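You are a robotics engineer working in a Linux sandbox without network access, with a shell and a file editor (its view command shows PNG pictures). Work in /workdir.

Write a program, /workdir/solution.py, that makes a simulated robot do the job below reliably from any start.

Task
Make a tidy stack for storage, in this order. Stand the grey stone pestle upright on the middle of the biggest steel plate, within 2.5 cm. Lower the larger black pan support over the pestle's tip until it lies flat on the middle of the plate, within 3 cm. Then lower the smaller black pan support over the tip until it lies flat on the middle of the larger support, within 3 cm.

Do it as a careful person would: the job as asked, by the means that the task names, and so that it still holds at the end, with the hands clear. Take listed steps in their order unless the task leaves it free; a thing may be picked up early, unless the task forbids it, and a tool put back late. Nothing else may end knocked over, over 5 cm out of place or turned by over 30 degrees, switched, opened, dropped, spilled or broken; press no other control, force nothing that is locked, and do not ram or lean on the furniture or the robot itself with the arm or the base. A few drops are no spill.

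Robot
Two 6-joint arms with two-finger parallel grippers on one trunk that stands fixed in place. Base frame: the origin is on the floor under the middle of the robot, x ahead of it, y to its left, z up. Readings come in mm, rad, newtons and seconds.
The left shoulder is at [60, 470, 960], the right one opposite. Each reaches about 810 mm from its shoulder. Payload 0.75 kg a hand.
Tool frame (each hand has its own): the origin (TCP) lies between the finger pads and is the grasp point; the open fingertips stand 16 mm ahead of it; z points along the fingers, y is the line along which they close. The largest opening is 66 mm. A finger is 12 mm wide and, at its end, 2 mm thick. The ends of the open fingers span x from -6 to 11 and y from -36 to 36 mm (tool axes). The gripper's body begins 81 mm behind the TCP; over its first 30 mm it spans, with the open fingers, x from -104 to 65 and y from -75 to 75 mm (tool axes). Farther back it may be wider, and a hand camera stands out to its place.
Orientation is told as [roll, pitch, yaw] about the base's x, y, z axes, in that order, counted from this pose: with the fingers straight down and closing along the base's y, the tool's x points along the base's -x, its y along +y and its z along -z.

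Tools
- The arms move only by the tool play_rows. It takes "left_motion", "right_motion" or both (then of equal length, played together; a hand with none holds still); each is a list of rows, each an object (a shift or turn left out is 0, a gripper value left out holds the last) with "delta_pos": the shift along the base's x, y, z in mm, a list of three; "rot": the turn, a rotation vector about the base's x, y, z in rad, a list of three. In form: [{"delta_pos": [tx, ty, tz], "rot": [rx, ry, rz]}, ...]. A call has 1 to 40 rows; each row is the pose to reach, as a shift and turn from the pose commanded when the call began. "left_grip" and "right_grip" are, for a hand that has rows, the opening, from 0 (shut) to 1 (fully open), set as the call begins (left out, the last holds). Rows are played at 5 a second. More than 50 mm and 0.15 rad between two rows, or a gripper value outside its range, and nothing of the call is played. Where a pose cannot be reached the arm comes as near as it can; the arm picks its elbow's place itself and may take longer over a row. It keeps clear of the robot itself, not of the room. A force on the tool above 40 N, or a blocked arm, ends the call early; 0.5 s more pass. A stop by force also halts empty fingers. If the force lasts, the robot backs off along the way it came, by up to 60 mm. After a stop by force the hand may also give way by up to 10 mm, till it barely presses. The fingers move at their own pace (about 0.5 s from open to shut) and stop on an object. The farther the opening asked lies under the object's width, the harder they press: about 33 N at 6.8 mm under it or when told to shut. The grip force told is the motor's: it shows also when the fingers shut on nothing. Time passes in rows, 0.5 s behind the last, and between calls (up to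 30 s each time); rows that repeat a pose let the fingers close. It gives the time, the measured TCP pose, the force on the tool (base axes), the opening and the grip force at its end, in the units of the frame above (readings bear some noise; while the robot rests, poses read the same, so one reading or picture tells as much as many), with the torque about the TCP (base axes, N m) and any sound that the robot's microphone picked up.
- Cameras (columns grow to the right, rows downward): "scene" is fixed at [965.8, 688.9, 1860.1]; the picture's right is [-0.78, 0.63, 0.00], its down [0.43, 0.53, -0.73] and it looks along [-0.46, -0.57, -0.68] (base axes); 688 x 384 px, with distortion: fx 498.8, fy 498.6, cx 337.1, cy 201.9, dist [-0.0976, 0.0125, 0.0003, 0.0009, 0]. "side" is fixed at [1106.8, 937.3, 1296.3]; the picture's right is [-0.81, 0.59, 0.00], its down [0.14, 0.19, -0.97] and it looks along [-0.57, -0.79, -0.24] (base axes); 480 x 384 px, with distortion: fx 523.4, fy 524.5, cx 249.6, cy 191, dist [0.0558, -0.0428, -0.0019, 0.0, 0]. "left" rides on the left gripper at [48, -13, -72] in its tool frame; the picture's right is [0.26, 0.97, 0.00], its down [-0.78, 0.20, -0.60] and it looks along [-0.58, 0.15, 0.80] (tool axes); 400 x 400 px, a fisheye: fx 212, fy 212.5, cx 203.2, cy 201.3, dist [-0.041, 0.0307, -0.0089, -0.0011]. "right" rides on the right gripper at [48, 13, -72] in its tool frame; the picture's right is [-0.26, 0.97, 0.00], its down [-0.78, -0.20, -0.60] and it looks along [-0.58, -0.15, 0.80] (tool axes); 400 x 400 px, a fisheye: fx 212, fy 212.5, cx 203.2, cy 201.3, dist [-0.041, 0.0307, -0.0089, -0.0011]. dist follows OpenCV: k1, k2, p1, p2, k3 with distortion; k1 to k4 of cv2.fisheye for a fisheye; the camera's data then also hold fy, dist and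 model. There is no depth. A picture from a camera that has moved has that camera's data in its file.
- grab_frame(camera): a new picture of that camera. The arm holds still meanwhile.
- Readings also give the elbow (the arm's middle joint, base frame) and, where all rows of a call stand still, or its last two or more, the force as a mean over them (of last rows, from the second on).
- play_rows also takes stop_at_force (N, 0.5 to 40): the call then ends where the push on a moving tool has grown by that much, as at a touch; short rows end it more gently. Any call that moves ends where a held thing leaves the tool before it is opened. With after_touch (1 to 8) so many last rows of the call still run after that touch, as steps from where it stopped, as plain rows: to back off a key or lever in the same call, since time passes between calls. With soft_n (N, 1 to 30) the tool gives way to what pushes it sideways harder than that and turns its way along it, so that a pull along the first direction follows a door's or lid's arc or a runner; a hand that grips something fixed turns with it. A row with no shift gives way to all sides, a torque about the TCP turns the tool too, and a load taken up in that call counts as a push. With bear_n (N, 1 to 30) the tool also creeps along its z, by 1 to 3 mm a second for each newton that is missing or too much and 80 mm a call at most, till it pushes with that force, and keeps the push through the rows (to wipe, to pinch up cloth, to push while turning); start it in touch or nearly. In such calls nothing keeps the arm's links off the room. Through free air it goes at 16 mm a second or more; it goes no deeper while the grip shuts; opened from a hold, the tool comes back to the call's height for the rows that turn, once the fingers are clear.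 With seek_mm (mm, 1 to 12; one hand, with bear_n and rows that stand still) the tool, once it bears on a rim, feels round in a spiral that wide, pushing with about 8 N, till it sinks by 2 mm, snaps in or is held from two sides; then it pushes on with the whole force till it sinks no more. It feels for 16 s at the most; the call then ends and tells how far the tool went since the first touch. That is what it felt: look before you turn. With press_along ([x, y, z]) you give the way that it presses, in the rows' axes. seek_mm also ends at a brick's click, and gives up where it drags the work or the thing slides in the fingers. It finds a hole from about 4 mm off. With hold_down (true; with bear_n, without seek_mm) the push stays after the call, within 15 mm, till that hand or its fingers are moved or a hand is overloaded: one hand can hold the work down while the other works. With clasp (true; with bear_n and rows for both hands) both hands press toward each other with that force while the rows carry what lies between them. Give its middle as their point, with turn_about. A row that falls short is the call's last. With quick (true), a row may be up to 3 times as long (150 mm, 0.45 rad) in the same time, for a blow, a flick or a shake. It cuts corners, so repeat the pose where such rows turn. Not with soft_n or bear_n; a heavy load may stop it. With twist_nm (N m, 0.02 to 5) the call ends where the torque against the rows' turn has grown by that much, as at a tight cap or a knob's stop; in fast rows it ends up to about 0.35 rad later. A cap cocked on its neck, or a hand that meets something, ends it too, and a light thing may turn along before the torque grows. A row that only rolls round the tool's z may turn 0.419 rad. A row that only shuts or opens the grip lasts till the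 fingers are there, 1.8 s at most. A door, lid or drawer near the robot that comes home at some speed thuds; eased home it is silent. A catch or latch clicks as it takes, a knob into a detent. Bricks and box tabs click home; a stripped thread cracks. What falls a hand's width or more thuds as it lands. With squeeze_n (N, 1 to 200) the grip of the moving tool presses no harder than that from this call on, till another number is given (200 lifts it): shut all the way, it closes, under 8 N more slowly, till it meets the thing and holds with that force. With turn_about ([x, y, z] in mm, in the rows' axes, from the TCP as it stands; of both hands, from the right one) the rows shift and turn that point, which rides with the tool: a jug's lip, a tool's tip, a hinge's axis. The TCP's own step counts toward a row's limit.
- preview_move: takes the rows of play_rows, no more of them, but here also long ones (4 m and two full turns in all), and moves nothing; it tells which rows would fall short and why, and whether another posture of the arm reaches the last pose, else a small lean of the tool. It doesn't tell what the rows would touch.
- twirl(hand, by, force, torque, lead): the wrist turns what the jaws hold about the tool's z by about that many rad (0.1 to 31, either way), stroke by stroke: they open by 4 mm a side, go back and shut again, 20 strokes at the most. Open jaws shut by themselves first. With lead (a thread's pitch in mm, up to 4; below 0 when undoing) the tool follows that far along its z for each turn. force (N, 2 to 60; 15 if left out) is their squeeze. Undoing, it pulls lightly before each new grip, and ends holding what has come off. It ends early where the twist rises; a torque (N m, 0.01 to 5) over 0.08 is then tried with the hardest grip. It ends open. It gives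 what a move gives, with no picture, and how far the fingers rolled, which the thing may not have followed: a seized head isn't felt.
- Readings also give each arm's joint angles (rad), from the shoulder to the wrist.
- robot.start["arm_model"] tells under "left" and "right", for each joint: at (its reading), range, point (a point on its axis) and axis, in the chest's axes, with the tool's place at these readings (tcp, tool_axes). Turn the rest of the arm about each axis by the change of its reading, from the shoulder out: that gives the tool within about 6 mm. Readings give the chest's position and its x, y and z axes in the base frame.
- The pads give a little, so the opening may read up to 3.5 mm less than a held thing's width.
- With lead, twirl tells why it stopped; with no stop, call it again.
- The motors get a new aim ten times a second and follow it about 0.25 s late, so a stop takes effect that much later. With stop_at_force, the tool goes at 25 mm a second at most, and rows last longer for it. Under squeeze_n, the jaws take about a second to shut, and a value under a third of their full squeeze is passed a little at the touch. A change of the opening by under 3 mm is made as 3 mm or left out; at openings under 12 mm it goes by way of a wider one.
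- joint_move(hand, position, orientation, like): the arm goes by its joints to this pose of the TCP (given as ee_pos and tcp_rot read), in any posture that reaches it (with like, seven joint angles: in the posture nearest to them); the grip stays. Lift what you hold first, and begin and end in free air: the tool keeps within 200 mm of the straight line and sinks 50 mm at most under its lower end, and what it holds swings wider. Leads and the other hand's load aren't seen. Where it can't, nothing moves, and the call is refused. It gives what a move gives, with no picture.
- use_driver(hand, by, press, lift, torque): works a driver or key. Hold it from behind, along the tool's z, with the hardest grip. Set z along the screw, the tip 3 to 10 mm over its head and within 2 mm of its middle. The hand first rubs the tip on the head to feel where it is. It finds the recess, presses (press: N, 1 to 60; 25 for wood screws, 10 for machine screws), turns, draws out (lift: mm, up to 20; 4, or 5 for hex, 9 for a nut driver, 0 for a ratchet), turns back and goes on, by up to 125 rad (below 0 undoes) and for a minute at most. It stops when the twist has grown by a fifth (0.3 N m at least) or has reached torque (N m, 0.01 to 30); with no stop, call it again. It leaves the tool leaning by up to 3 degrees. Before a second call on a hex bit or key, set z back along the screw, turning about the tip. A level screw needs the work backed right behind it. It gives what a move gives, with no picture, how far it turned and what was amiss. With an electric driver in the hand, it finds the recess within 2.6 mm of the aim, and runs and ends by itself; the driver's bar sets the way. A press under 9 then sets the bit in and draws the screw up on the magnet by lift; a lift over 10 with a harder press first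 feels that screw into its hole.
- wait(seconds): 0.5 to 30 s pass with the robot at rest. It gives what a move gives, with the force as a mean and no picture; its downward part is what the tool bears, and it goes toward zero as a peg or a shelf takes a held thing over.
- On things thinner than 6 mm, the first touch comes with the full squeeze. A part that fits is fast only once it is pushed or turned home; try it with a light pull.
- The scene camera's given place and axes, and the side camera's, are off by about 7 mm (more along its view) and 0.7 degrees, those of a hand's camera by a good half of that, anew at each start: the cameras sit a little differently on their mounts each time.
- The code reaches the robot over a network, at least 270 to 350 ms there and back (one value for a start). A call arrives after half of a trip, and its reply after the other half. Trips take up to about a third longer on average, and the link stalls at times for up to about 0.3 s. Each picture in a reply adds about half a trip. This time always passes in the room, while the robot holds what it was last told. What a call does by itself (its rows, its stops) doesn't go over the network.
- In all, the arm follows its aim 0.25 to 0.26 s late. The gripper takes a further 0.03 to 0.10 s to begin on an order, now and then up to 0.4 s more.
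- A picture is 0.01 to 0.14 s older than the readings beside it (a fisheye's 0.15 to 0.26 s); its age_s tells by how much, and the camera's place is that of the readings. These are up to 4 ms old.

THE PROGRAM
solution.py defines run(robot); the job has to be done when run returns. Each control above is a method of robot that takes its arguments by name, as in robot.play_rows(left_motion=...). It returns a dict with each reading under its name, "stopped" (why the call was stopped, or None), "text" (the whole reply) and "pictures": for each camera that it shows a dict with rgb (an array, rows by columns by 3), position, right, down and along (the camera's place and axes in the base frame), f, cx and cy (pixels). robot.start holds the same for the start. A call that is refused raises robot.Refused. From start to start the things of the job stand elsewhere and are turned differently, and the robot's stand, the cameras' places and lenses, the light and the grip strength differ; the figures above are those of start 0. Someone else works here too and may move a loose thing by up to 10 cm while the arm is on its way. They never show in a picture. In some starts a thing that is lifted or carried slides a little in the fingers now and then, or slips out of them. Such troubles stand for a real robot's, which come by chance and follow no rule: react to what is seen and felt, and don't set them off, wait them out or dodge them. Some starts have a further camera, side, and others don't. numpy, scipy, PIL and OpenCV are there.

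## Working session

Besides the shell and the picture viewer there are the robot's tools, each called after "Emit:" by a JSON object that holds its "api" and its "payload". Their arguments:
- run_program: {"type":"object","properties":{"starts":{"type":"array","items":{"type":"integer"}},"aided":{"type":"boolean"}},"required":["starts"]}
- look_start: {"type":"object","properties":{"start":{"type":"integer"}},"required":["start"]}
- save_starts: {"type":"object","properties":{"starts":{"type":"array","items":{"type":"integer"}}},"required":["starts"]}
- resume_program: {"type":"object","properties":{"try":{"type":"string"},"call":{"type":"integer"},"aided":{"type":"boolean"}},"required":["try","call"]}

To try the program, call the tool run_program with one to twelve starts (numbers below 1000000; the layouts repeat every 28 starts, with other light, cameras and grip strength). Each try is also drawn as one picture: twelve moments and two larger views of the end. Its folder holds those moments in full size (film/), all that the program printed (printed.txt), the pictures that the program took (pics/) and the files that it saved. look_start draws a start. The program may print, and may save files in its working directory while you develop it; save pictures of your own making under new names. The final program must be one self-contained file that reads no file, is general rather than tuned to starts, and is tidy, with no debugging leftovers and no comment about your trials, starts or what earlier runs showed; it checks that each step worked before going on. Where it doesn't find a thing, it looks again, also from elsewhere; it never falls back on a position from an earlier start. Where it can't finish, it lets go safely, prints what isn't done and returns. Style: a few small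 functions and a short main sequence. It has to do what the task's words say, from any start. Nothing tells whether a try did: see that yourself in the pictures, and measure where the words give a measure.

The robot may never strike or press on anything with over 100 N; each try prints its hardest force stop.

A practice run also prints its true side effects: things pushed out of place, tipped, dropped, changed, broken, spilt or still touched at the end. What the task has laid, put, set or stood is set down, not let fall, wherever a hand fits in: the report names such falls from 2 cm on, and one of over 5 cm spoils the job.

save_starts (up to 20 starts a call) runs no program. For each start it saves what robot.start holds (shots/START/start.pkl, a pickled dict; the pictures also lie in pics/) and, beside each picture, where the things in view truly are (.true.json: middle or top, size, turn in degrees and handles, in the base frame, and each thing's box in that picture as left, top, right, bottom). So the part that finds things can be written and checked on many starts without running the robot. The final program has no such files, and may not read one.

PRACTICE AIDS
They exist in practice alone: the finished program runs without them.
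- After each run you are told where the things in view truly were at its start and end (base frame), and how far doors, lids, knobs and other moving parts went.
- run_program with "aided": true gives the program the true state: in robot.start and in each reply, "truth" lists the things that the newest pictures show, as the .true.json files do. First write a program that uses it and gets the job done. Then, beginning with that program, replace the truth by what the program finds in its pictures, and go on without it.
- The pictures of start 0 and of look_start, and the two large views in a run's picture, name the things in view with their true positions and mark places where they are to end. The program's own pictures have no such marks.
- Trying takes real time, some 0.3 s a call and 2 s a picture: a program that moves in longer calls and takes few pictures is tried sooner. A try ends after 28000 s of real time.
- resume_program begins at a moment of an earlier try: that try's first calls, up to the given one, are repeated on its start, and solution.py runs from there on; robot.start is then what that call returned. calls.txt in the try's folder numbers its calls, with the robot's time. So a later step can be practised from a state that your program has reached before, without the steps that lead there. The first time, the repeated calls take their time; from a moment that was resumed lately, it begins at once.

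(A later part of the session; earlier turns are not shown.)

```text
      fit plate r=0.39 at [564.    9.4 856.7] tilt [-0.  0.] yaw -1 moved [ 1.3  1.   0.5  0.  -0.  -0. ]  | true[570.0, 10.0, 872.0] tilt 0 yaw 90.0 err [-6.  -0.6 -3.3]
      fit pestle r=0.37 at [556.8   8.8 857.6] tilt [-0. -0.] yaw -30 moved [ 0.4  0.3 -0.7 -0.  -0.   0. ]  | true[562.0, 10.0, 940.0] tilt 0 yaw 141.0 err [-5.2 -1.2 -6.4]
      fit larger support r=0.35 at [559.3   6.9 863.2] tilt [-0.  0.] yaw 110 moved [ 0.3 -0.  -0.3 -0.   0.  -0.2]  | true[565.0, 9.0, 882.0] tilt 0 yaw 65.0 err [-5.7 -2.1 -0.3]
      fit smaller support r=0.39 at [556.4  10.8 894.9] tilt [-0.  0.] yaw -20 moved [-0.1  2.3 -2.6 -0.  -0.   0.3]  | true[563.0, 13.0, 914.0] tilt 0 yaw 116.0 err [-6.6 -2.2 -0.6]
      fit pestle r=0.39 at [557.3   9.7 858.2] tilt [-1.3 -1. ] yaw -30 moved [ 0.5  0.9  0.6  1.  -1.3 -0.1]  | true[562.0, 10.0, 940.0] tilt 0 yaw 141.0 err [-6.4 -1.6 -5.8]
      fit larger support r=0.35 at [559.2   7.1 863.2] tilt [ 0.2 -0.6] yaw 110 moved [-0.1  0.2 -0.   0.6  0.2 -0.2]  | true[565.0, 9.0, 882.0] tilt 0 yaw 65.0 err [-5.8 -2.1 -0.3]
      fit smaller support r=0.40 at [556.1  10.9 894.4] tilt [ 0.5 -0.4] yaw -20 moved [-0.3  0.1 -0.4  0.4  0.5 -0.1]  | true[563.0, 13.0, 914.0] tilt 0 yaw 116.0 err [-6.7 -2.2 -1.1]
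The stack is complete.
cpu 92.899708329

start 9: the program ran to its end; ended at 299 s after 137 calls; force stops 0; side effects: none; picture: runs/016_start9/film.png
truly, at the start (base frame, mm): stone pestle middle [337.0, 77.0, 936.0], turned -167.0 degrees; steel dinner plate middle [570.0, 10.0, 872.0], turned 90.0 degrees; middle pan support middle [456.0, -386.0, 878.0], turned 4.0 degrees; near pan support middle [402.0, 323.0, 878.0], turned 96.0 degrees; fifth top prep drawer middle [440.0, -305.0, 717.0], slid to 0.0 (shut 0.0, open 290.0); mustard seed tumbler middle [600.0, -390.0, 895.0], turned -90.0 degrees; fourth top prep drawer middle [440.0, 165.0, 717.0], slid to 0.0 (shut 0.0, open 290.0); spice box lid middle [700.0, -230.0, 932.0], turned -90.0 degrees; sweet lime half middle [635.0, 205.0, 878.0], turned -90.0 degrees; round spice box middle [700.0, -230.0, 888.0], turned -90.0 degrees
truly, at the end (base frame, mm): stone pestle middle [565.0, 13.0, 940.0], turned 168.0 degrees; steel dinner plate middle [570.0, 10.0, 872.0], turned 90.0 degrees; middle pan support middle [558.0, 12.0, 882.0], turned 72.0 degrees; near pan support middle [566.0, 21.0, 914.0], turned 27.0 degrees; mustard seed tumbler middle [600.0, -390.0, 895.0], turned -90.0 degrees; sweet lime half middle [635.0, 205.0, 878.0], turned -90.0 degrees; sweet lime half middle [645.0, 270.0, 878.0], turned -90.0 degrees; fruit plate middle [660.0, 235.0, 869.0], turned -90.0 degrees; fifth top prep drawer middle [440.0, -305.0, 717.0], slid to 0.0 (shut 0.0, open 290.0); spice box lid middle [700.0, -230.0, 932.0], turned -90.0 degrees
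truly, parts that move: fifth top prep drawer slides from 0 (shut) to 290 (open) mm: 0 at the start, 0 to 0 on the way, 0 at the end; fourth top prep drawer slides from 0 (shut) to 290 (open) mm: 0 at the start, 0 to 0 on the way, 0 at the end; coconut scraper crank turns from 0 (shut) to 360 (open) degrees: 0 at the start, 0 to 0 on the way, 0 at the end; fourth middle prep drawer slides from 0 (shut) to 290 (open) mm: 0 at the start, 0 to 0 on the way, 0 at the end
     fit pestle r=0.30 at [568.1  19.3 859.7] tilt [-0. -0.] yaw -25 moved [ 1.6 -0.4  0.4 -0.  -0.   0. ]  | true[565.0, 13.0, 940.0] tilt 0 yaw 168.0 err [ 3.1  6.3 -4.3]
[129] t=282.7 left n=8 d=[  2.5   0.1 -47.6] r=[3.4 9.  0.3] -> [522.4, 47.2, 927.0] F=[-13.2, 13.7, 3.9] w=9.6 gf=33.2 q=[ 51. -91.  29. 111.]    
[130] t=284.0 left n=2 d=[ 2.9 -0.7 -2.5] r=[-0.8  0.9 -0.6] -> [525.9, 46.6, 927.2] F=[-12.0, 10.8, 3.8] w=9.6 gf=32.9 q=[ 51. -92.  27. 112.]    
[131] t=285.9 left n=3 d=[0. 0. 0.] r=[0. 0. 0.] -> [527.1, 47.7, 925.5] F=[-6.9, 8.7, 4.1] w=66.0 gf=0.1 q=[ 50. -92.  27. 112.] {'squeeze_n': 200, 'left_grip': 1}   
[132] t=288.8 left n=10 d=[-57.8  22.1  47.7] r=[0. 0. 0.] -> [473.0, 67.7, 955.6] F=[12.0, -13.0, -6.4] w=66.0 gf=0.1 q=[ 54. -88.  30. 110.]    
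[133] t=291.3 left n=8 d=[  0.    0.  140.4] r=[0. 0. 0.] -> [474.3, 65.7, 1089.7] F=[1.0, 0.1, -8.7] w=66.0 gf=0.1 q=[ 54. -54.  39.  70.]    
[134] t=295.8 left n=18 d=[-152.9  208.4   26.3] r=[ 32.  40. -34.] -> [322.0, 273.9, 1134.3] F=[1.5, -2.9, -7.9] w=66.0 gf=0.1 q=[ 34.   4.  92. -17.]    
   [136] locate n=507 [ 0.2  2.5 -7.9 -0.2 -1.9  0.1] cam z=336
   [137] locate n=601 [-0.3 -0.1  0.3  0.  -0.1  0. ] cam z=348
      fit plate r=0.43 at [567.8  14.7 856.7] tilt [ 0. -0.] yaw 2 moved [ 0.2  0.4 -0.1  0.   0.   0. ]  | true[570.0, 10.0, 872.0] tilt 0 yaw 90.0 err [-2.2  4.7 -3.3]
      fit pestle r=0.36 at [563.1  16.5 859.7] tilt [-0. -0.] yaw -25 moved [-4.9 -2.9  0.   0.   0.   0. ]  | true[565.0, 13.0, 940.0] tilt 0 yaw 168.0 err [-1.9  3.5 -4.3]
      fit larger support r=0.34 at [556.   14.6 863.7] tilt [-0.  0.] yaw 117 moved [ 0.  -0.2 -0.2 -0.   0.   0.1]  | true[558.0, 12.0, 882.0] tilt 0 yaw 72.0 err [-2.   2.6  0.2]
      fit smaller support r=0.37 at [563.5  24.2 895.2] tilt [-0. -0.] yaw 72 moved [-4.6  4.9 -2.3  0.  -0.   2. ]  | true[566.0, 21.0, 914.0] tilt 0 yaw 27.0 err [-2.5  3.2 -0.3]
      fit pestle r=0.37 at [563.3  17.9 859.4] tilt [-0.2 -0.8] yaw -25 moved [ 0.2  1.4 -0.3  0.8 -0.2 -0.1]  | true[565.0, 13.0, 940.0] tilt 0 yaw 168.0 err [-2.   3.8 -4.6]
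      fit larger support r=0.34 at [555.7  14.7 863.7] tilt [ 0.5 -0.5] yaw 117 moved [-0.3  0.1  0.   0.5  0.5  0. ]  | true[558.0, 12.0, 882.0] tilt 0 yaw 72.0 err [-2.1  2.6  0.2]
      fit smaller support r=0.38 at [563.2  24.1 894.7] tilt [ 0.4 -0. ] yaw 72 moved [-0.3 -0.1 -0.5  0.   0.4 -0. ]  | true[566.0, 21.0, 914.0] tilt 0 yaw 27.0 err [-2.7  3.1 -0.8]
The stack is complete.
cpu 84.273453187

start 10: the program ran to its end; ended at 294 s after 81 calls; force stops 0; side effects: none; picture: runs/016_start10/film.png
truly, at the start (base frame, mm): stone pestle middle [328.0, 75.0, 936.0], turned -126.0 degrees; steel dinner plate middle [570.0, 60.0, 872.0], turned 90.0 degrees; middle pan support middle [403.0, -276.0, 878.0], turned -62.0 degrees; near pan support middle [396.0, 367.0, 878.0], turned -124.0 degrees; fifth top prep drawer middle [440.0, -255.0, 717.0], slid to 0.0 (shut 0.0, open 290.0); mustard seed tumbler middle [600.0, -340.0, 895.0], turned -90.0 degrees; fourth top prep drawer middle [440.0, 215.0, 717.0], slid to 0.0 (shut 0.0, open 290.0)
truly, at the end (base frame, mm): stone pestle middle [328.0, 75.0, 936.0], turned -126.0 degrees; steel dinner plate middle [570.0, 60.0, 872.0], turned 90.0 degrees; middle pan support middle [403.0, -276.0, 878.0], turned -62.0 degrees; near pan support middle [396.0, 367.0, 878.0], turned -124.0 degrees; mustard seed tumbler middle [600.0, -340.0, 895.0], turned -90.0 degrees; sweet lime half middle [635.0, 255.0, 878.0], turned -90.0 degrees; sweet lime half middle [645.0, 320.0, 878.0], turned -90.0 degrees; fruit plate middle [660.0, 285.0, 869.0], turned -90.0 degrees; spice box lid middle [700.0, -180.0, 932.0], turned -90.0 degrees
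truly, parts that move: fifth top prep drawer slides from 0 (shut) to 290 (open) mm: 0 at the start, 0 to 0 on the way, 0 at the end; fourth top prep drawer slides from 0 (shut) to 290 (open) mm: 0 at the start, 0 to 0 on the way, 0 at the end
smaller support r=0.53 at [385.8 359.7 859.4] tilt [-0.3 -0.3] yaw 102 moved [ 0.1  0.   0.   0.3 -0.3  0. ]  | true[396.0, 367.0, 878.0] tilt 0 yaw -124.0 err [-10.3  -7.4  -0.1]
[76] t=283.9 left n=21 d=[ -96.5 -196.8  -28.1] r=[-25.4 -49.3  45.8] -> [222.4, 73.5, 1101.5] F=[2.1, 14.0, -4.3] w=65.9 gf=0.1 q=[ 93. -65.  84. 105.]    
   [77] locate n=0 [0. 0. 0. 0. 0. 0.] cam z=216
      fit pestle r=0.19 at [320.6  75.9 856.5] tilt [-0. -0.] yaw 0 moved [-0.4  4.5 -2.2  0.  -0.  -0. ]  | true[328.0, 75.0, 936.0] tilt 0 yaw -126.0 err [-7.4  0.9 -3.5]
      search pestle r=0.23 at [359.6  78.9 860. ] tilt [-0. -0.] yaw 0   | true[328.0, 75.0, 936.0] tilt 0 yaw -126.0 err [31.6  3.9 -0. ]
Setback: the pestle has been moved
[78] t=291.2 left n=21 d=[ 97.1 196.7  29.3] r=[ 26.1  49.3 -45.7] -> [319.1, 267.8, 1133.8] F=[-10.1, 6.6, -12.3] w=65.9 gf=0.0 q=[ 36.   3.  93. -11.]    
   [80] locate n=473 [-0.2 -0.   0.2  0.   0.1  0. ] cam z=335
   [81] locate n=469 [ 0.  0.  0. -0.  0.  0.] cam z=321
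      fit plate r=0.48 at [559.   59.9 859.1] tilt [-0. -0.] yaw 0 moved [-0.1  0.1 -0.1  0.   0.   0. ]  | true[570.0, 60.0, 872.0] tilt 0 yaw 90.0 err [-11.   -0.1  -0.9]
      fit pestle r=0.25 at [360.   63.2 859.3] tilt [-0.  0.] yaw 0 moved [  0.4 -15.7  -0.7  -0.    0.    0. ]  | true[328.0, 75.0, 936.0] tilt 0 yaw -126.0 err [ 32.  -11.8  -0.7]
      search pestle r=0.32 at [321.1  71.5 858.8] tilt [-0. -0.] yaw -0   | true[328.0, 75.0, 936.0] tilt 0 yaw -126.0 err [-6.9 -3.5 -1.2]
      fit larger support r=0.47 at [ 398.5 -272.5  858.7] tilt [-0.  0.] yaw 73 moved [-0.2  0.1  0.  -0.  -0.   0. ]  | true[403.0, -276.0, 878.0] tilt 0 yaw -62.0 err [-4.5  3.5 -0.8]
      fit smaller support r=0.53 at [385.5 359.7 859.4] tilt [-0. -0.] yaw 102 moved [-0.2 -0.  -0.   0.   0.  -0.1]  | true[396.0, 367.0, 878.0] tilt 0 yaw -124.0 err [-10.5  -7.3  -0.1]
      fit pestle r=0.32 at [320.8  72.3 859. ] tilt [ 1.  -0.5] yaw 0 moved [-0.3  0.8  0.2  0.5  1.   0.2]  | true[328.0, 75.0, 936.0] tilt 0 yaw -126.0 err [-5.9 -3.4 -1. ]
      fit larger support r=0.47 at [ 398.8 -272.5  858.5] tilt [-0.8 -0.2] yaw 73 moved [ 0.3  0.  -0.3  0.2 -0.8 -0. ]  | true[403.0, -276.0, 878.0] tilt 0 yaw -62.0 err [-4.5  3.5 -1. ]
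      fit smaller support r=0.53 at [385.7 359.7 859.4] tilt [-0.5 -0.5] yaw 102 moved [ 0.2  0.   0.   0.5 -0.5 -0.1]  | true[396.0, 367.0, 878.0] tilt 0 yaw -124.0 err [-10.4  -7.5  -0.1]
Not done: pestle, larger support, smaller support
cpu 150.033417576

start 13: the program ran to its end; ended at 333 s after 119 calls; force stops 0; side effects: pestle tipped; picture: runs/016_start13/film.png
truly, at the start (base frame, mm): stone pestle middle [506.0, 197.0, 936.0], turned 14.0 degrees; steel dinner plate middle [570.0, 10.0, 872.0], turned 90.0 degrees; middle pan support middle [408.0, -276.0, 878.0], turned 107.0 degrees; near pan support middle [433.0, 348.0, 878.0], turned 82.0 degrees; large dough ball middle [646.0, 728.0, 876.0]; third top prep drawer middle [440.0, 635.0, 717.0], slid to 0.0 (shut 0.0, open 290.0); dough plate middle [670.0, 700.0, 869.0], turned -90.0 degrees; small dough ball middle [687.0, 658.0, 874.0]; stone mortar middle [650.0, 490.0, 903.0], turned -90.0 degrees; fifth top prep drawer middle [440.0, -305.0, 717.0], slid to 0.0 (shut 0.0, open 290.0)
truly, at the end (base frame, mm): stone pestle middle [558.0, 302.0, 878.0], turned 178.0 degrees; steel dinner plate middle [570.0, 10.0, 872.0], turned 90.0 degrees; middle pan support middle [408.0, -276.0, 878.0], turned 107.0 degrees; near pan support middle [428.0, 352.0, 878.0], turned 81.0 degrees; mustard seed tumbler middle [600.0, -390.0, 895.0], turned -90.0 degrees; sweet lime half middle [636.0, 205.0, 878.0], turned -90.0 degrees; sweet lime half middle [646.0, 270.0, 878.0], turned -90.0 degrees; fruit plate middle [664.0, 235.0, 869.0], turned -89.0 degrees; spice box lid middle [700.0, -230.0, 932.0], turned -90.0 degrees
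truly, parts that move: third top prep drawer slides from 0 (shut) to 290 (open) mm: 0 at the start, 0 to 0 on the way, 0 at the end; fifth top prep drawer slides from 0 (shut) to 290 (open) mm: 0 at the start, 0 to 0 on the way, 0 at the end; fourth top prep drawer slides from 0 (shut) to 290 (open) mm: 0 at the start, 0 to 0 on the way, 0 at the end; coconut scraper crank turns from 0 (shut) to 360 (open) degrees: 0 at the start, 0 to 0 on the way, 0 at the end; coffee mill crank turns from 0 (shut) to 360 (open) degrees: 0 at the start, 0 to 0 on the way, 0 at the end; lime press lever turns from 0 (shut) to 100 (open) degrees: 100 at the start, 100 to 100 on the way, 100 at the end
n=32 d=[624.5 385.2 -29. ] r=[-19.2 -50.6  64. ] -> [718.2, 519.4, 1108.6] F=[-0.3, -0.5, 1.9] w=66.0 gf=0.0 q=[ -6.   7.  77. -19.]   OUT-OF-REACH 
[112] t=321.6 left n=13 d=[227.2 138.8 -12.9] r=[ -6.6 -16.3  24.2] -> [720.5, 521.8, 1104.8] F=[-10.0, -1.3, -1.8] w=66.0 gf=0.1 q=[ -7.   7.  76. -19.]   OUT-OF-REACH 
[113] t=322.9 left n=13 d=[224.9 136.4  -9.1] r=[ -6.4 -16.1  23.9] -> [722.2, 524.0, 1100.9] F=[-6.9, -1.5, -0.6] w=66.0 gf=0.1 q=[ -7.   7.  76. -18.]   OUT-OF-REACH 
[114] t=324.1 left n=12 d=[223.2 134.2  -5.2] r=[ -6.2 -16.2  23.1] -> [725.0, 525.9, 1101.3] F=[-4.0, -1.1, 2.1] w=66.0 gf=0.1 q=[ -7.   7.  76. -18.]   OUT-OF-REACH 
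[115] t=325.1 left n=12 d=[220.4 132.3  -5.6] r=[ -6.3 -15.5  22.8] -> [725.5, 526.4, 1101.4] F=[-4.6, -1.0, 1.9] w=66.0 gf=0.1 q=[ -7.   7.  75. -18.]   OUT-OF-REACH 
Setback: the left hand did not get where it should
[116] t=330.4 left n=23 d=[-407.2 -253.1   20.1] r=[ 12.9  34.2 -42.5] -> [323.3, 272.9, 1122.1] F=[13.4, -7.6, 6.8] w=66.0 gf=0.0 q=[ 35.   3.  94. -20.]    
   [118] locate n=660 [-0.4 -0.2 -0.6  0.1  0.1 -0. ] cam z=321
   [119] locate n=331 [-0.1 -0.6 -0.1  0.1 -0.   0. ] cam z=326
      fit plate r=0.47 at [571.3   8.7 859. ] tilt [0. 0.] yaw 0 moved [ 0.6  0.  -0.3  0.   0.  -0. ]  | true[570.0, 10.0, 872.0] tilt 0 yaw 90.0 err [ 1.3 -1.3 -1. ]
      fit pestle r=0.31 at [1042.4  680.1  859.6] tilt [0. 0.] yaw 0 moved [-0.9 -0.8 -0.1 -0.  -0.  -0. ]  | true[558.0, 302.0, 878.0] tilt 92 yaw 178.0 err [484.4 378.1  57.6]
      fit larger support r=0.42 at [ 409.  -277.3  860.2] tilt [ 0. -0.] yaw 62 moved [ 0.1 -0.2 -0.1  0.  -0.   0.1]  | true[408.0, -276.0, 878.0] tilt 0 yaw 107.0 err [ 1.  -1.3  0.7]
      fit smaller support r=0.50 at [426.9 352.9 860.1] tilt [-0. -0.] yaw 126 moved [ 0.1 -0.2 -0.1  0.  -0.  -0.1]  | true[428.0, 352.0, 878.0] tilt 0 yaw 81.0 err [-1.1  0.9  0.6]
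      fit pestle r=0.32 at [1042.3  679.9  859.6] tilt [-0.6 -0.7] yaw 0 moved [-0.  -0.1  0.   0.7 -0.6  0.1]  | true[558.0, 302.0, 878.0] tilt 92 yaw 178.0 err [483.5 377.   57.6]
      fit larger support r=0.42 at [ 409.1 -277.1  860.2] tilt [-0.4 -0.3] yaw 62 moved [ 0.1  0.2 -0.   0.3 -0.4  0. ]  | true[408.0, -276.0, 878.0] tilt 0 yaw 107.0 err [ 0.9 -1.2  0.7]
      fit smaller support r=0.51 at [427.  352.9 859.9] tilt [-0.5  0.4] yaw 126 moved [ 0.2 -0.  -0.2 -0.3 -0.5 -0.2]  | true[428.0, 352.0, 878.0] tilt 0 yaw 81.0 err [-1.1  1.   0.4]
Not done: pestle, larger support, smaller support
cpu 120.763626173

start 17: the program ran to its end; ended at 374 s after 155 calls; force stops 0; side effects: none; picture: runs/016_start17/film.png
truly, at the start (base frame, mm): stone pestle middle [390.0, 178.0, 936.0], turned 14.0 degrees; steel dinner plate middle [570.0, 60.0, 872.0], turned 90.0 degrees; middle pan support middle [447.0, -246.0, 878.0], turned -13.0 degrees; near pan support middle [430.0, 404.0, 878.0], turned -90.0 degrees; fourth top prep drawer middle [440.0, 215.0, 717.0], slid to 0.0 (shut 0.0, open 290.0); sweet lime half middle [635.0, 255.0, 878.0], turned -90.0 degrees; sweet lime half middle [645.0, 320.0, 878.0], turned -90.0 degrees; fruit plate middle [660.0, 285.0, 869.0], turned -90.0 degrees; fifth top prep drawer middle [440.0, -255.0, 717.0], slid to 0.0 (shut 0.0, open 290.0)
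truly, at the end (base frame, mm): stone pestle middle [567.0, 62.0, 940.0], turned 3.0 degrees; steel dinner plate middle [570.0, 60.0, 872.0], turned 90.0 degrees; middle pan support middle [567.0, 64.0, 882.0], turned 74.0 degrees; near pan support middle [566.0, 63.0, 914.0], turned -145.0 degrees; mustard seed tumbler middle [600.0, -340.0, 895.0], turned -90.0 degrees; sweet lime half middle [635.0, 255.0, 878.0], turned -90.0 degrees; sweet lime half middle [645.0, 320.0, 878.0], turned -90.0 degrees; fruit plate middle [660.0, 285.0, 869.0], turned -90.0 degrees; spice box lid middle [700.0, -180.0, 932.0], turned -90.0 degrees
truly, parts that move: fourth top prep drawer slides from 0 (shut) to 290 (open) mm: 0 at the start, 0 to 0 on the way, 0 at the end; fifth top prep drawer slides from 0 (shut) to 290 (open) mm: 0 at the start, 0 to 0 on the way, 0 at the end; coconut scraper crank turns from 0 (shut) to 360 (open) degrees: 0 at the start, 0 to 0 on the way, 0 at the end; fourth middle prep drawer slides from 0 (shut) to 290 (open) mm: 0 at the start, 0 to 0 on the way, 0 at the end
 err [-2.9  0.  -4.2]
[147] t=356.2 left n=8 d=[  1.2  -0.3 -50.8] r=[ 1.3  9.7 -0.2] -> [510.7, 71.2, 929.7] F=[-12.0, 14.3, 1.9] w=9.6 gf=33.6 q=[ 53. -85.  37. 108.]    
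[148] t=357.5 left n=2 d=[ 3.7  0.4 -0. ] r=[-0.4  0.4  0.1] -> [514.0, 72.5, 929.0] F=[-12.3, 13.0, 1.7] w=9.6 gf=32.7 q=[ 52. -85.  36. 108.]    
[149] t=360.6 left n=3 d=[0. 0. 0.] r=[0. 0. 0.] -> [514.1, 72.5, 928.8] F=[0.6, 1.3, 1.0] w=65.7 gf=0.0 q=[ 52. -85.  36. 108.] {'squeeze_n': 200, 'left_grip': 1}   
[150] t=363.5 left n=10 d=[-61.    9.5  47.9] r=[0. 0. 0.] -> [458.4, 79.7, 963.0] F=[10.9, -15.4, -5.3] w=65.7 gf=0.1 q=[ 58. -80.  41. 105.]    
[151] t=366.0 left n=8 d=[  0.    0.  138.2] r=[0. 0. 0.] -> [459.7, 76.9, 1095.4] F=[1.8, 0.4, -9.6] w=65.7 gf=0.1 q=[ 58. -58.  50.  74.]    
[152] t=370.9 left n=20 d=[-142.3  196.2   25.8] r=[ 26.8  45.  -42.7] -> [319.3, 273.4, 1138.4] F=[4.2, -4.3, -3.0] w=65.7 gf=0.1 q=[ 33.   6.  95. -19.]    
   [154] locate n=555 [-0.3 -1.9 -4.1  0.4  0.7  0.1] cam z=344
   [155] locate n=521 [-0.1 -0.1  0.   0.  -0.   0. ] cam z=323
      fit plate r=0.41 at [566.6  62.2 855.3] tilt [0. 0.] yaw -2 moved [ 0.2  0.2  0.7 -0.   0.  -0. ]  | true[570.0, 60.0, 872.0] tilt 0 yaw 90.0 err [-3.4  2.2 -4.7]
      fit pestle r=0.42 at [563.6  63.9 859.6] tilt [0. 0.] yaw -10 moved [-0.5  1.9 -0.2 -0.  -0.   0. ]  | true[567.0, 62.0, 940.0] tilt 0 yaw 3.0 err [-3.4  1.9 -4.4]
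      fit larger support r=0.34 at [564.4  65.3 863.5] tilt [0. 0.] yaw 120 moved [ 0.1  0.3  0.3 -0.   0.  -0. ]  | true[567.0, 64.0, 882.0] tilt 0 yaw 74.0 err [-2.6  1.3  0. ]
      fit smaller support r=0.30 at [563.   63.2 895.8] tilt [-0. -0.] yaw -9 moved [-1.1  1.2 -1.7  0.  -0.   1.1]  | true[566.0, 63.0, 914.0] tilt 0 yaw -145.0 err [-3.   0.2  0.3]
      search smaller support r=0.05 at [542.9  81.  858.9] tilt [-0. -0.] yaw 81   | true[566.0, 63.0, 914.0] tilt 0 yaw -145.0 err [-23.1  18.  -36.6]
      fit pestle r=0.43 at [563.2  64.7 857.8] tilt [-0.3 -0.5] yaw -10 moved [-0.4  0.8 -1.8  0.5 -0.3  0.2]  | true[567.0, 62.0, 940.0] tilt 0 yaw 3.0 err [-4.2  2.  -6.2]
      fit larger support r=0.34 at [564.3  65.2 863.5] tilt [0.4 0.1] yaw 120 moved [-0.1 -0.1 -0.  -0.1  0.4  0. ]  | true[567.0, 64.0, 882.0] tilt 0 yaw 74.0 err [-2.6  1.2 -0. ]
      fit smaller support r=0.31 at [562.7  63.7 895.2] tilt [ 0.8 -0.7] yaw -9 moved [-0.3  0.5 -0.6  0.7  0.8  0.1]  | true[566.0, 63.0, 914.0] tilt 0 yaw -145.0 err [-3.   0.5 -0.4]
The stack is complete.
cpu 102.754316082

start 18: the program ran to its end; ended at 286 s after 134 calls; force stops 0; side effects: none; picture: runs/016_start18/film.png
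truly, at the start (base frame, mm): stone pestle middle [445.0, 171.0, 936.0], turned -36.0 degrees; steel dinner plate middle [570.0, -40.0, 872.0], turned 90.0 degrees; middle pan support middle [396.0, -417.0, 878.0], turned -135.0 degrees; near pan support middle [448.0, 351.0, 878.0], turned -72.0 degrees; mustard seed tumbler middle [600.0, -440.0, 895.0], turned -90.0 degrees; spice box lid middle [700.0, -280.0, 932.0], turned -90.0 degrees; fifth top prep drawer middle [440.0, -355.0, 717.0], slid to 0.0 (shut 0.0, open 290.0); fourth top prep drawer middle [440.0, 115.0, 717.0], slid to 0.0 (shut 0.0, open 290.0); round spice box middle [700.0, -280.0, 888.0], turned -90.0 degrees; sweet lime half middle [635.0, 155.0, 878.0], turned -90.0 degrees; sweet lime half middle [645.0, 220.0, 878.0], turned -90.0 degrees
truly, at the end (base frame, mm): stone pestle middle [571.0, -38.0, 940.0], turned -81.0 degrees; steel dinner plate middle [570.0, -40.0, 872.0], turned 90.0 degrees; middle pan support middle [574.0, -42.0, 882.0], turned -34.0 degrees; near pan support middle [569.0, -37.0, 914.0], turned -164.0 degrees; mustard seed tumbler middle [600.0, -440.0, 895.0], turned -90.0 degrees; sweet lime half middle [645.0, 220.0, 878.0], turned -90.0 degrees; sweet lime half middle [635.0, 155.0, 878.0], turned -90.0 degrees; spice box lid middle [700.0, -280.0, 932.0], turned -90.0 degrees
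truly, parts that move: fifth top prep drawer slides from 0 (shut) to 290 (open) mm: 0 at the start, 0 to 0 on the way, 0 at the end; fourth top prep drawer slides from 0 (shut) to 290 (open) mm: 0 at the start, 0 to 0 on the way, 0 at the end; coconut scraper crank turns from 0 (shut) to 360 (open) degrees: 0 at the start, 0 to 0 on the way, 0 at the end
 at [568.9 -39.  863.9] tilt [ 0. -0.] yaw -45 moved [-0.7  2.4 -0.5 -0.   0.   0. ]  | true[571.0, -38.0, 940.0] tilt 0 yaw -81.0 err [-2.1 -1.  -0.1]
[126] t=270.1 left n=8 d=[  0.1   2.7 -50.7] r=[5.2 8.4 0.6] -> [516.7, -19.7, 932.8] F=[-11.6, 14.4, 2.6] w=9.9 gf=17.2 q=[ 53. -82.  19.  93.]    
[127] t=271.3 left n=2 d=[ 2.1 -2.5 -0.3] r=[-0.2  0.1 -0. ] -> [519.5, -21.5, 932.7] F=[-12.4, 14.0, 4.4] w=9.9 gf=17.5 q=[ 52. -80.  19.  91.]    
[128] t=274.0 left n=3 d=[0. 0. 0.] r=[0. 0. 0.] -> [519.8, -21.6, 932.9] F=[0.7, -1.7, -0.1] w=66.1 gf=0.1 q=[ 52. -80.  19.  92.] {'squeeze_n': 200, 'left_grip': 1}   
[129] t=276.8 left n=10 d=[-53.8  30.4  47.8] r=[0. 0. 0.] -> [469.7, 6.1, 963.2] F=[11.2, -13.6, -6.5] w=66.1 gf=0.0 q=[ 55. -82.  22.  94.]    
[130] t=279.2 left n=8 d=[  0.    0.  140.8] r=[0. 0. 0.] -> [472.4, 1.4, 1099.0] F=[0.2, 2.2, -9.1] w=66.1 gf=0.1 q=[ 56. -41.  35.  49.]    
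[131] t=283.3 left n=16 d=[-154.9  261.8   25. ] r=[ 33.3  38.1 -23.6] -> [318.3, 265.9, 1148.6] F=[7.2, -6.5, 3.7] w=66.1 gf=0.1 q=[ 34.   7.  94. -18.]    
   [133] locate n=579 [ 0.3 -3.7  1.  -2.8  0.8 -3.2] cam z=350
   [134] locate n=537 [-0.1  0.2  0.6 -0.  -0.  -0. ] cam z=343
      fit plate r=0.46 at [568.3 -41.5 855.2] tilt [ 0. -0.] yaw 1 moved [-0.  -0.1 -0.9  0.  -0.   0. ]  | true[570.0, -40.0, 872.0] tilt 0 yaw 90.0 err [-1.7 -1.5 -4.8]
      fit pestle r=0.47 at [570.5 -39.2 864. ] tilt [ 0. -0.] yaw -45 moved [ 1.6 -0.2  0.1 -0.   0.   0. ]  | true[571.0, -38.0, 940.0] tilt 0 yaw -81.0 err [-0.5 -1.2  0. ]
      fit larger support r=0.44 at [572.7 -43.3 864. ] tilt [-0. -0.] yaw -169 moved [ 0.1 -0.1 -0.4  0.  -0.  -0. ]  | true[574.0, -42.0, 882.0] tilt 0 yaw -34.0 err [-1.3 -1.3  0.5]
      fit smaller support r=0.37 at [567.3 -38.5 895.7] tilt [-0. -0.] yaw -29 moved [-1.5  0.4 -1.8  0.  -0.   0.6]  | true[569.0, -37.0, 914.0] tilt 0 yaw -164.0 err [-1.7 -1.5  0.2]
      fit pestle r=0.48 at [571.  -38.5 864.7] tilt [-0.6  0. ] yaw -45 moved [ 0.4  0.7  0.7 -0.  -0.6 -0. ]  | true[571.0, -38.0, 940.0] tilt 0 yaw -81.0 err [-0.9 -0.5  0.7]
      fit larger support r=0.44 at [572.6 -43.2 863.6] tilt [ 0.5 -0.5] yaw -169 moved [-0.1  0.1 -0.4  0.5  0.5  0. ]  | true[574.0, -42.0, 882.0] tilt 0 yaw -34.0 err [-1.2 -1.4  0.1]
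      fit smaller support r=0.37 at [567.4 -38.3 895.2] tilt [ 0.2 -0.5] yaw -29 moved [ 0.1  0.2 -0.5  0.5  0.2  0.1]  | true[569.0, -37.0, 914.0] tilt 0 yaw -164.0 err [-1.5 -1.5 -0.3]
The stack is complete.
cpu 84.322993049

start 19: the program ran to its end; ended at 332 s after 152 calls; force stops 0; side effects: none; picture: runs/016_start19/film.png
truly, at the start (base frame, mm): stone pestle middle [326.0, 209.0, 936.0], turned -144.0 degrees; steel dinner plate middle [570.0, -40.0, 872.0], turned 90.0 degrees; middle pan support middle [402.0, -344.0, 878.0], turned -64.0 degrees; near pan support middle [450.0, 250.0, 878.0], turned 90.0 degrees; fourth top prep drawer middle [440.0, 115.0, 717.0], slid to 0.0 (shut 0.0, open 290.0); fifth top prep drawer middle [440.0, -355.0, 717.0], slid to 0.0 (shut 0.0, open 290.0); sweet lime half middle [635.0, 155.0, 878.0], turned -90.0 degrees; spice box lid middle [700.0, -280.0, 932.0], turned -90.0 degrees; mustard seed tumbler middle [600.0, -440.0, 895.0], turned -90.0 degrees
truly, at the end (base frame, mm): stone pestle middle [569.0, -38.0, 940.0], turned 171.0 degrees; steel dinner plate middle [570.0, -40.0, 872.0], turned 90.0 degrees; middle pan support middle [571.0, -37.0, 882.0], turned -34.0 degrees; near pan support middle [569.0, -39.0, 914.0], turned 17.0 degrees; mustard seed tumbler middle [600.0, -440.0, 895.0], turned -90.0 degrees; sweet lime half middle [645.0, 220.0, 878.0], turned -90.0 degrees; sweet lime half middle [635.0, 155.0, 878.0], turned -90.0 degrees; spice box lid middle [700.0, -280.0, 932.0], turned -90.0 degrees; stone mortar middle [650.0, 440.0, 903.0], turned -90.0 degrees; fruit plate middle [660.0, 185.0, 869.0], turned -90.0 degrees
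truly, parts that move: fourth top prep drawer slides from 0 (shut) to 290 (open) mm: 0 at the start, 0 to 0 on the way, 0 at the end; fifth top prep drawer slides from 0 (shut) to 290 (open) mm: 0 at the start, 0 to 0 on the way, 0 at the end; coconut scraper crank turns from 0 (shut) to 360 (open) degrees: 0 at the start, 0 to 0 on the way, 0 at the end; fifth middle prep drawer slides from 0 (shut) to 290 (open) mm: 0 at the start, 0 to 0 on the way, 0 at the end
tle r=0.40 at [567.1 -37.5 858.5] tilt [-0.  0.] yaw -45 moved [-0.8 -1.4 -0.4  0.  -0.   0. ]  | true[569.0, -38.0, 940.0] tilt 0 yaw 171.0 err [-1.9  0.5 -5.5]
[144] t=317.0 left n=8 d=[ -0.1  -3.2 -50.5] r=[5.2 8.7 0. ] -> [536.5, -3.4, 932.8] F=[-12.6, 14.7, 4.1] w=9.5 gf=33.4 q=[ 52. -79.  25.  88.]    
[145] t=318.2 left n=2 d=[ 1.5 -4.   0.9] r=[-1.1  0.9  0.1] -> [538.0, -6.0, 931.5] F=[-13.7, 15.9, 2.8] w=9.5 gf=32.8 q=[ 52. -76.  24.  86.]    
[146] t=320.0 left n=3 d=[0. 0. 0.] r=[0. 0. 0.] -> [538.7, -7.0, 933.6] F=[-12.0, 13.3, 2.9] w=65.9 gf=0.1 q=[ 52. -76.  24.  86.] {'squeeze_n': 200, 'left_grip': 1}   
[147] t=322.9 left n=10 d=[-53.9  29.9  48.1] r=[0. 0. 0.] -> [489.4, 20.5, 964.1] F=[11.9, -15.5, -6.1] w=65.9 gf=0.0 q=[ 54. -78.  27.  89.]    
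[148] t=325.3 left n=8 d=[  0.    0.  141.1] r=[0. 0. 0.] -> [489.9, 18.7, 1102.6] F=[0.4, 1.3, -9.0] w=65.9 gf=0.0 q=[ 54. -44.  39.  50.]    
[149] t=329.3 left n=16 d=[-158.8  257.7   22.6] r=[ 33.2  37.8 -24.3] -> [333.6, 275.4, 1145.7] F=[7.9, -6.1, 2.8] w=65.9 gf=0.1 q=[ 34.   2.  93. -19.]    
   [151] locate n=625 [ 7.8 -4.7 -2.  -1.8 -4.3  2.3] cam z=335
   [152] locate n=615 [-0.2 -0.1  0.4  0.  -0.   0. ] cam z=346
      fit plate r=0.39 at [566.7 -38.9 855.9] tilt [ 0. -0.] yaw 2 moved [-0.5  0.5 -1.  -0.   0.  -0. ]  | true[570.0, -40.0, 872.0] tilt 0 yaw 90.0 err [-3.3  1.1 -4.1]
      fit pestle r=0.44 at [567.2 -36.7 858.2] tilt [-0.  0.] yaw -45 moved [ 0.1  0.8 -0.4  0.  -0.  -0. ]  | true[569.0, -38.0, 940.0] tilt 0 yaw 171.0 err [-1.8  1.3 -5.8]
      fit larger support r=0.39 at [568.5 -37.3 863.5] tilt [-0.  0.] yaw 100 moved [ 0.1 -0.  -0.4 -0.  -0.   0. ]  | true[571.0, -37.0, 882.0] tilt 0 yaw -34.0 err [-2.5 -0.3 -0. ]
      fit smaller support r=0.33 at [565.8 -38.3 895.4] tilt [-0. -0.] yaw 61 moved [-1.3 -0.8 -2.1  0.  -0.   1.3]  | true[569.0, -39.0, 914.0] tilt 0 yaw 17.0 err [-3.2  0.7 -0.1]
      fit pestle r=0.44 at [567.3 -36.8 858.1] tilt [-0.3 -0.1] yaw -45 moved [ 0.2 -0.1 -0.1  0.1 -0.3 -0.1]  | true[569.0, -38.0, 940.0] tilt 0 yaw 171.0 err [-2.1  1.1 -5.9]
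      fit larger support r=0.40 at [568.1 -37.3 863.3] tilt [0.8 0.1] yaw 100 moved [-0.4 -0.  -0.2 -0.1  0.8  0. ]  | true[571.0, -37.0, 882.0] tilt 0 yaw -34.0 err [-2.6 -0.3 -0.2]
      fit smaller support r=0.34 at [565.8 -38.2 894.4] tilt [ 0.5 -0.3] yaw 62 moved [ 0.   0.1 -1.   0.3  0.5  0.2]  | true[569.0, -39.0, 914.0] tilt 0 yaw 17.0 err [-3.   0.7 -1.1]
The stack is complete.
cpu 96.797027205

start 20: the program ran to its end; ended at 281 s after 139 calls; force stops 0; side effects: none; picture: runs/016_start20/film.png
truly, at the start (base frame, mm): stone pestle middle [493.0, 267.0, 936.0], turned 83.0 degrees; steel dinner plate middle [570.0, 60.0, 872.0], turned 90.0 degrees; middle pan support middle [427.0, -231.0, 878.0], turned -34.0 degrees; near pan support middle [428.0, 405.0, 878.0], turned -88.0 degrees; third top prep drawer middle [440.0, 685.0, 717.0], slid to 0.0 (shut 0.0, open 290.0); large dough ball middle [646.0, 778.0, 876.0]; fifth top prep drawer middle [440.0, -255.0, 717.0], slid to 0.0 (shut 0.0, open 290.0); dough plate middle [670.0, 750.0, 869.0], turned -90.0 degrees; small dough ball middle [687.0, 708.0, 874.0]; stone mortar middle [650.0, 540.0, 903.0], turned -90.0 degrees; mustard seed tumbler middle [600.0, -340.0, 895.0], turned -90.0 degrees
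truly, at the end (base frame, mm): stone pestle middle [569.0, 61.0, 940.0], turned 73.0 degrees; steel dinner plate middle [570.0, 60.0, 872.0], turned 90.0 degrees; middle pan support middle [567.0, 61.0, 882.0], turned -10.0 degrees; near pan support middle [569.0, 64.0, 914.0], turned -140.0 degrees; mustard seed tumbler middle [600.0, -340.0, 895.0], turned -90.0 degrees; sweet lime half middle [635.0, 255.0, 878.0], turned -90.0 degrees; sweet lime half middle [645.0, 320.0, 878.0], turned -90.0 degrees; fifth top prep drawer middle [440.0, -255.0, 717.0], slid to 0.0 (shut 0.0, open 290.0); fruit plate middle [660.0, 285.0, 869.0], turned -90.0 degrees; spice box lid middle [700.0, -180.0, 932.0], turned -90.0 degrees
truly, parts that move: third top prep drawer slides from 0 (shut) to 290 (open) mm: 0 at the start, 0 to 0 on the way, 0 at the end; fifth top prep drawer slides from 0 (shut) to 290 (open) mm: 0 at the start, 0 to 0 on the way, 0 at the end; fourth top prep drawer slides from 0 (shut) to 290 (open) mm: 0 at the start, 0 to 0 on the way, 0 at the end; coconut scraper crank turns from 0 (shut) to 360 (open) degrees: 0 at the start, 0 to 0 on the way, 0 at the end; fourth middle prep drawer slides from 0 (shut) to 290 (open) mm: 0 at the start, 0 to 0 on the way, 0 at the end
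 [-1.3  1.5 -2.6]
[130] t=264.3 left n=8 d=[ -1.5   2.7 -50.3] r=[0.4 9.9 0.3] -> [519.0, 84.4, 926.0] F=[-9.2, 7.9, 3.7] w=9.5 gf=32.7 q=[ 53. -78.  43. 108.]    
[131] t=265.5 left n=2 d=[ 4.6 -1.3 -2.2] r=[-1.1  0.8 -0.2] -> [524.1, 83.4, 925.9] F=[-14.2, 14.8, 4.4] w=9.5 gf=32.8 q=[ 52. -77.  43. 107.]    
[132] t=267.3 left n=3 d=[0. 0. 0.] r=[0. 0. 0.] -> [525.4, 83.3, 924.1] F=[-5.8, 5.2, 4.9] w=65.7 gf=0.0 q=[ 52. -77.  42. 107.] {'squeeze_n': 200, 'left_grip': 1}   
[133] t=270.1 left n=10 d=[-61.6   4.   47.9] r=[0. 0. 0.] -> [467.7, 85.9, 955.1] F=[11.6, -15.0, -6.2] w=65.7 gf=0.1 q=[ 58. -73.  47. 107.]    
[134] t=272.4 left n=8 d=[  0.    0.  140.2] r=[0. 0. 0.] -> [468.6, 82.9, 1090.2] F=[-0.5, 2.0, -9.3] w=65.7 gf=0.0 q=[ 58. -56.  58.  79.]    
[135] t=277.2 left n=20 d=[-142.7  202.1   25.1] r=[ 24.1  46.5 -47.5] -> [325.9, 287.1, 1132.4] F=[-2.3, 0.7, -9.5] w=65.7 gf=0.1 q=[ 32.   5.  96. -16.]    
[136] t=278.6 right n=3 d=[ -8.5   5.6 -26. ] r=[-2.6  2.3  1.8] -> [316.3, -276.7, 1124.5] F=[5.0, 1.4, 7.1] w=66.1 gf=0.0 q=[ 35.   4.  92. -19.]    
   [138] locate n=555 [ 8.5 13.5 -9.  -1.4 -1.1  0.7] cam z=338
   [139] locate n=510 [ 2.8  2.8 -2.8 -0.3  0.3  0.2] cam z=332
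      fit plate r=0.44 at [569.3  60.5 856.3] tilt [-0. -0.] yaw -1 moved [ 0.5  0.2 -0.7 -0.  -0.   0. ]  | true[570.0, 60.0, 872.0] tilt 0 yaw 90.0 err [-0.7  0.5 -3.7]
      fit pestle r=0.44 at [567.9  62.3 860.8] tilt [0. 0.] yaw -10 moved [ 0.2 -0.2 -0.6  0.  -0.  -0. ]  | true[569.0, 61.0, 940.0] tilt 0 yaw 73.0 err [-1.1  1.3 -3.2]
      fit larger support r=0.40 at [566.   61.3 863.9] tilt [-0.  0.] yaw 125 moved [ 0.2 -0.1 -0.4 -0.  -0.  -0.3]  | true[567.0, 61.0, 882.0] tilt 0 yaw -10.0 err [-1.   0.3  0.4]
      fit smaller support r=0.43 at [567.4  63.6 895.6] tilt [-0.  0.] yaw -4 moved [-0.3  1.2 -1.9 -0.  -0.   0.7]  | true[569.0, 64.0, 914.0] tilt 0 yaw -140.0 err [-1.6 -0.4  0.1]
      fit pestle r=0.44 at [568.9  63.8 859.2] tilt [-1.2 -0.2] yaw -10 moved [ 1.   1.5 -1.6  0.2 -1.2 -0. ]  | true[569.0, 61.0, 940.0] tilt 0 yaw 73.0 err [-1.7  2.5 -4.8]
      fit larger support r=0.40 at [566.   61.3 863.7] tilt [0.1 0.1] yaw 125 moved [-0.   0.  -0.1 -0.1  0.1  0. ]  | true[567.0, 61.0, 882.0] tilt 0 yaw -10.0 err [-1.   0.4  0.2]
      fit smaller support r=0.44 at [567.5  63.8 895.3] tilt [-0.1 -0.2] yaw -4 moved [ 0.1  0.1 -0.4  0.2 -0.1  0.1]  | true[569.0, 64.0, 914.0] tilt 0 yaw -140.0 err [-1.6 -0.3 -0.2]
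The stack is complete.
cpu 84.662757017

start 22: the program ran to its end; ended at 482 s after 214 calls; force stops 0; side effects: none; picture: runs/016_start22/film.png
truly, at the start (base frame, mm): stone pestle middle [339.0, 11.0, 936.0], turned 47.0 degrees; steel dinner plate middle [570.0, -40.0, 872.0], turned 90.0 degrees; middle pan support middle [403.0, -442.0, 878.0], turned -152.0 degrees; near pan support middle [370.0, 296.0, 878.0], turned -86.0 degrees; mustard seed tumbler middle [600.0, -440.0, 895.0], turned -90.0 degrees; spice box lid middle [700.0, -280.0, 932.0], turned -90.0 degrees; round spice box middle [700.0, -280.0, 888.0], turned -90.0 degrees; fifth top prep drawer middle [440.0, -355.0, 717.0], slid to 0.0 (shut 0.0, open 290.0); fourth top prep drawer middle [440.0, 115.0, 717.0], slid to 0.0 (shut 0.0, open 290.0); sweet lime half middle [635.0, 155.0, 878.0], turned -90.0 degrees; checked wiping cloth middle [747.0, -513.0, 861.0], its own corners [[846.0, -607.0, 861.0], [851.0, -429.0, 861.0], [654.0, -423.0, 861.0], [649.0, -600.0, 861.0]], 100% lying open; sweet lime half middle [645.0, 220.0, 878.0], turned -90.0 degrees
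truly, at the end (base frame, mm): stone pestle middle [557.0, -44.0, 940.0], turned 68.0 degrees; steel dinner plate middle [558.0, -44.0, 872.0], turned 90.0 degrees; middle pan support middle [548.0, -52.0, 882.0], turned 143.0 degrees; near pan support middle [548.0, -40.0, 914.0], turned -163.0 degrees; mustard seed tumbler middle [600.0, -440.0, 895.0], turned -90.0 degrees; spice box lid middle [700.0, -280.0, 932.0], turned -90.0 degrees; sweet lime half middle [645.0, 220.0, 878.0], turned -90.0 degrees; sweet lime half middle [635.0, 155.0, 878.0], turned -90.0 degrees
truly, parts that move: fifth top prep drawer slides from 0 (shut) to 290 (open) mm: 0 at the start, 0 to 0 on the way, 0 at the end; fourth top prep drawer slides from 0 (shut) to 290 (open) mm: 0 at the start, 0 to 0 on the way, 0 at the end; coconut scraper crank turns from 0 (shut) to 360 (open) degrees: 0 at the start, 0 to 0 on the way, 0 at the end; fourth middle prep drawer slides from 0 (shut) to 290 (open) mm: 0 at the start, 0 to 0 on the way, 0 at the end; third top prep drawer slides from 0 (shut) to 290 (open) mm: 0 at the start, 0 to 0 on the way, 0 at the end
    
[206] t=466.2 left n=2 d=[ 1.8 -3.  -2.5] r=[0.1 0.2 0.9] -> [496.9, -37.2, 933.6] F=[-10.6, 15.9, 5.8] w=9.8 gf=24.3 q=[ 56. -85.  21.  92.]    
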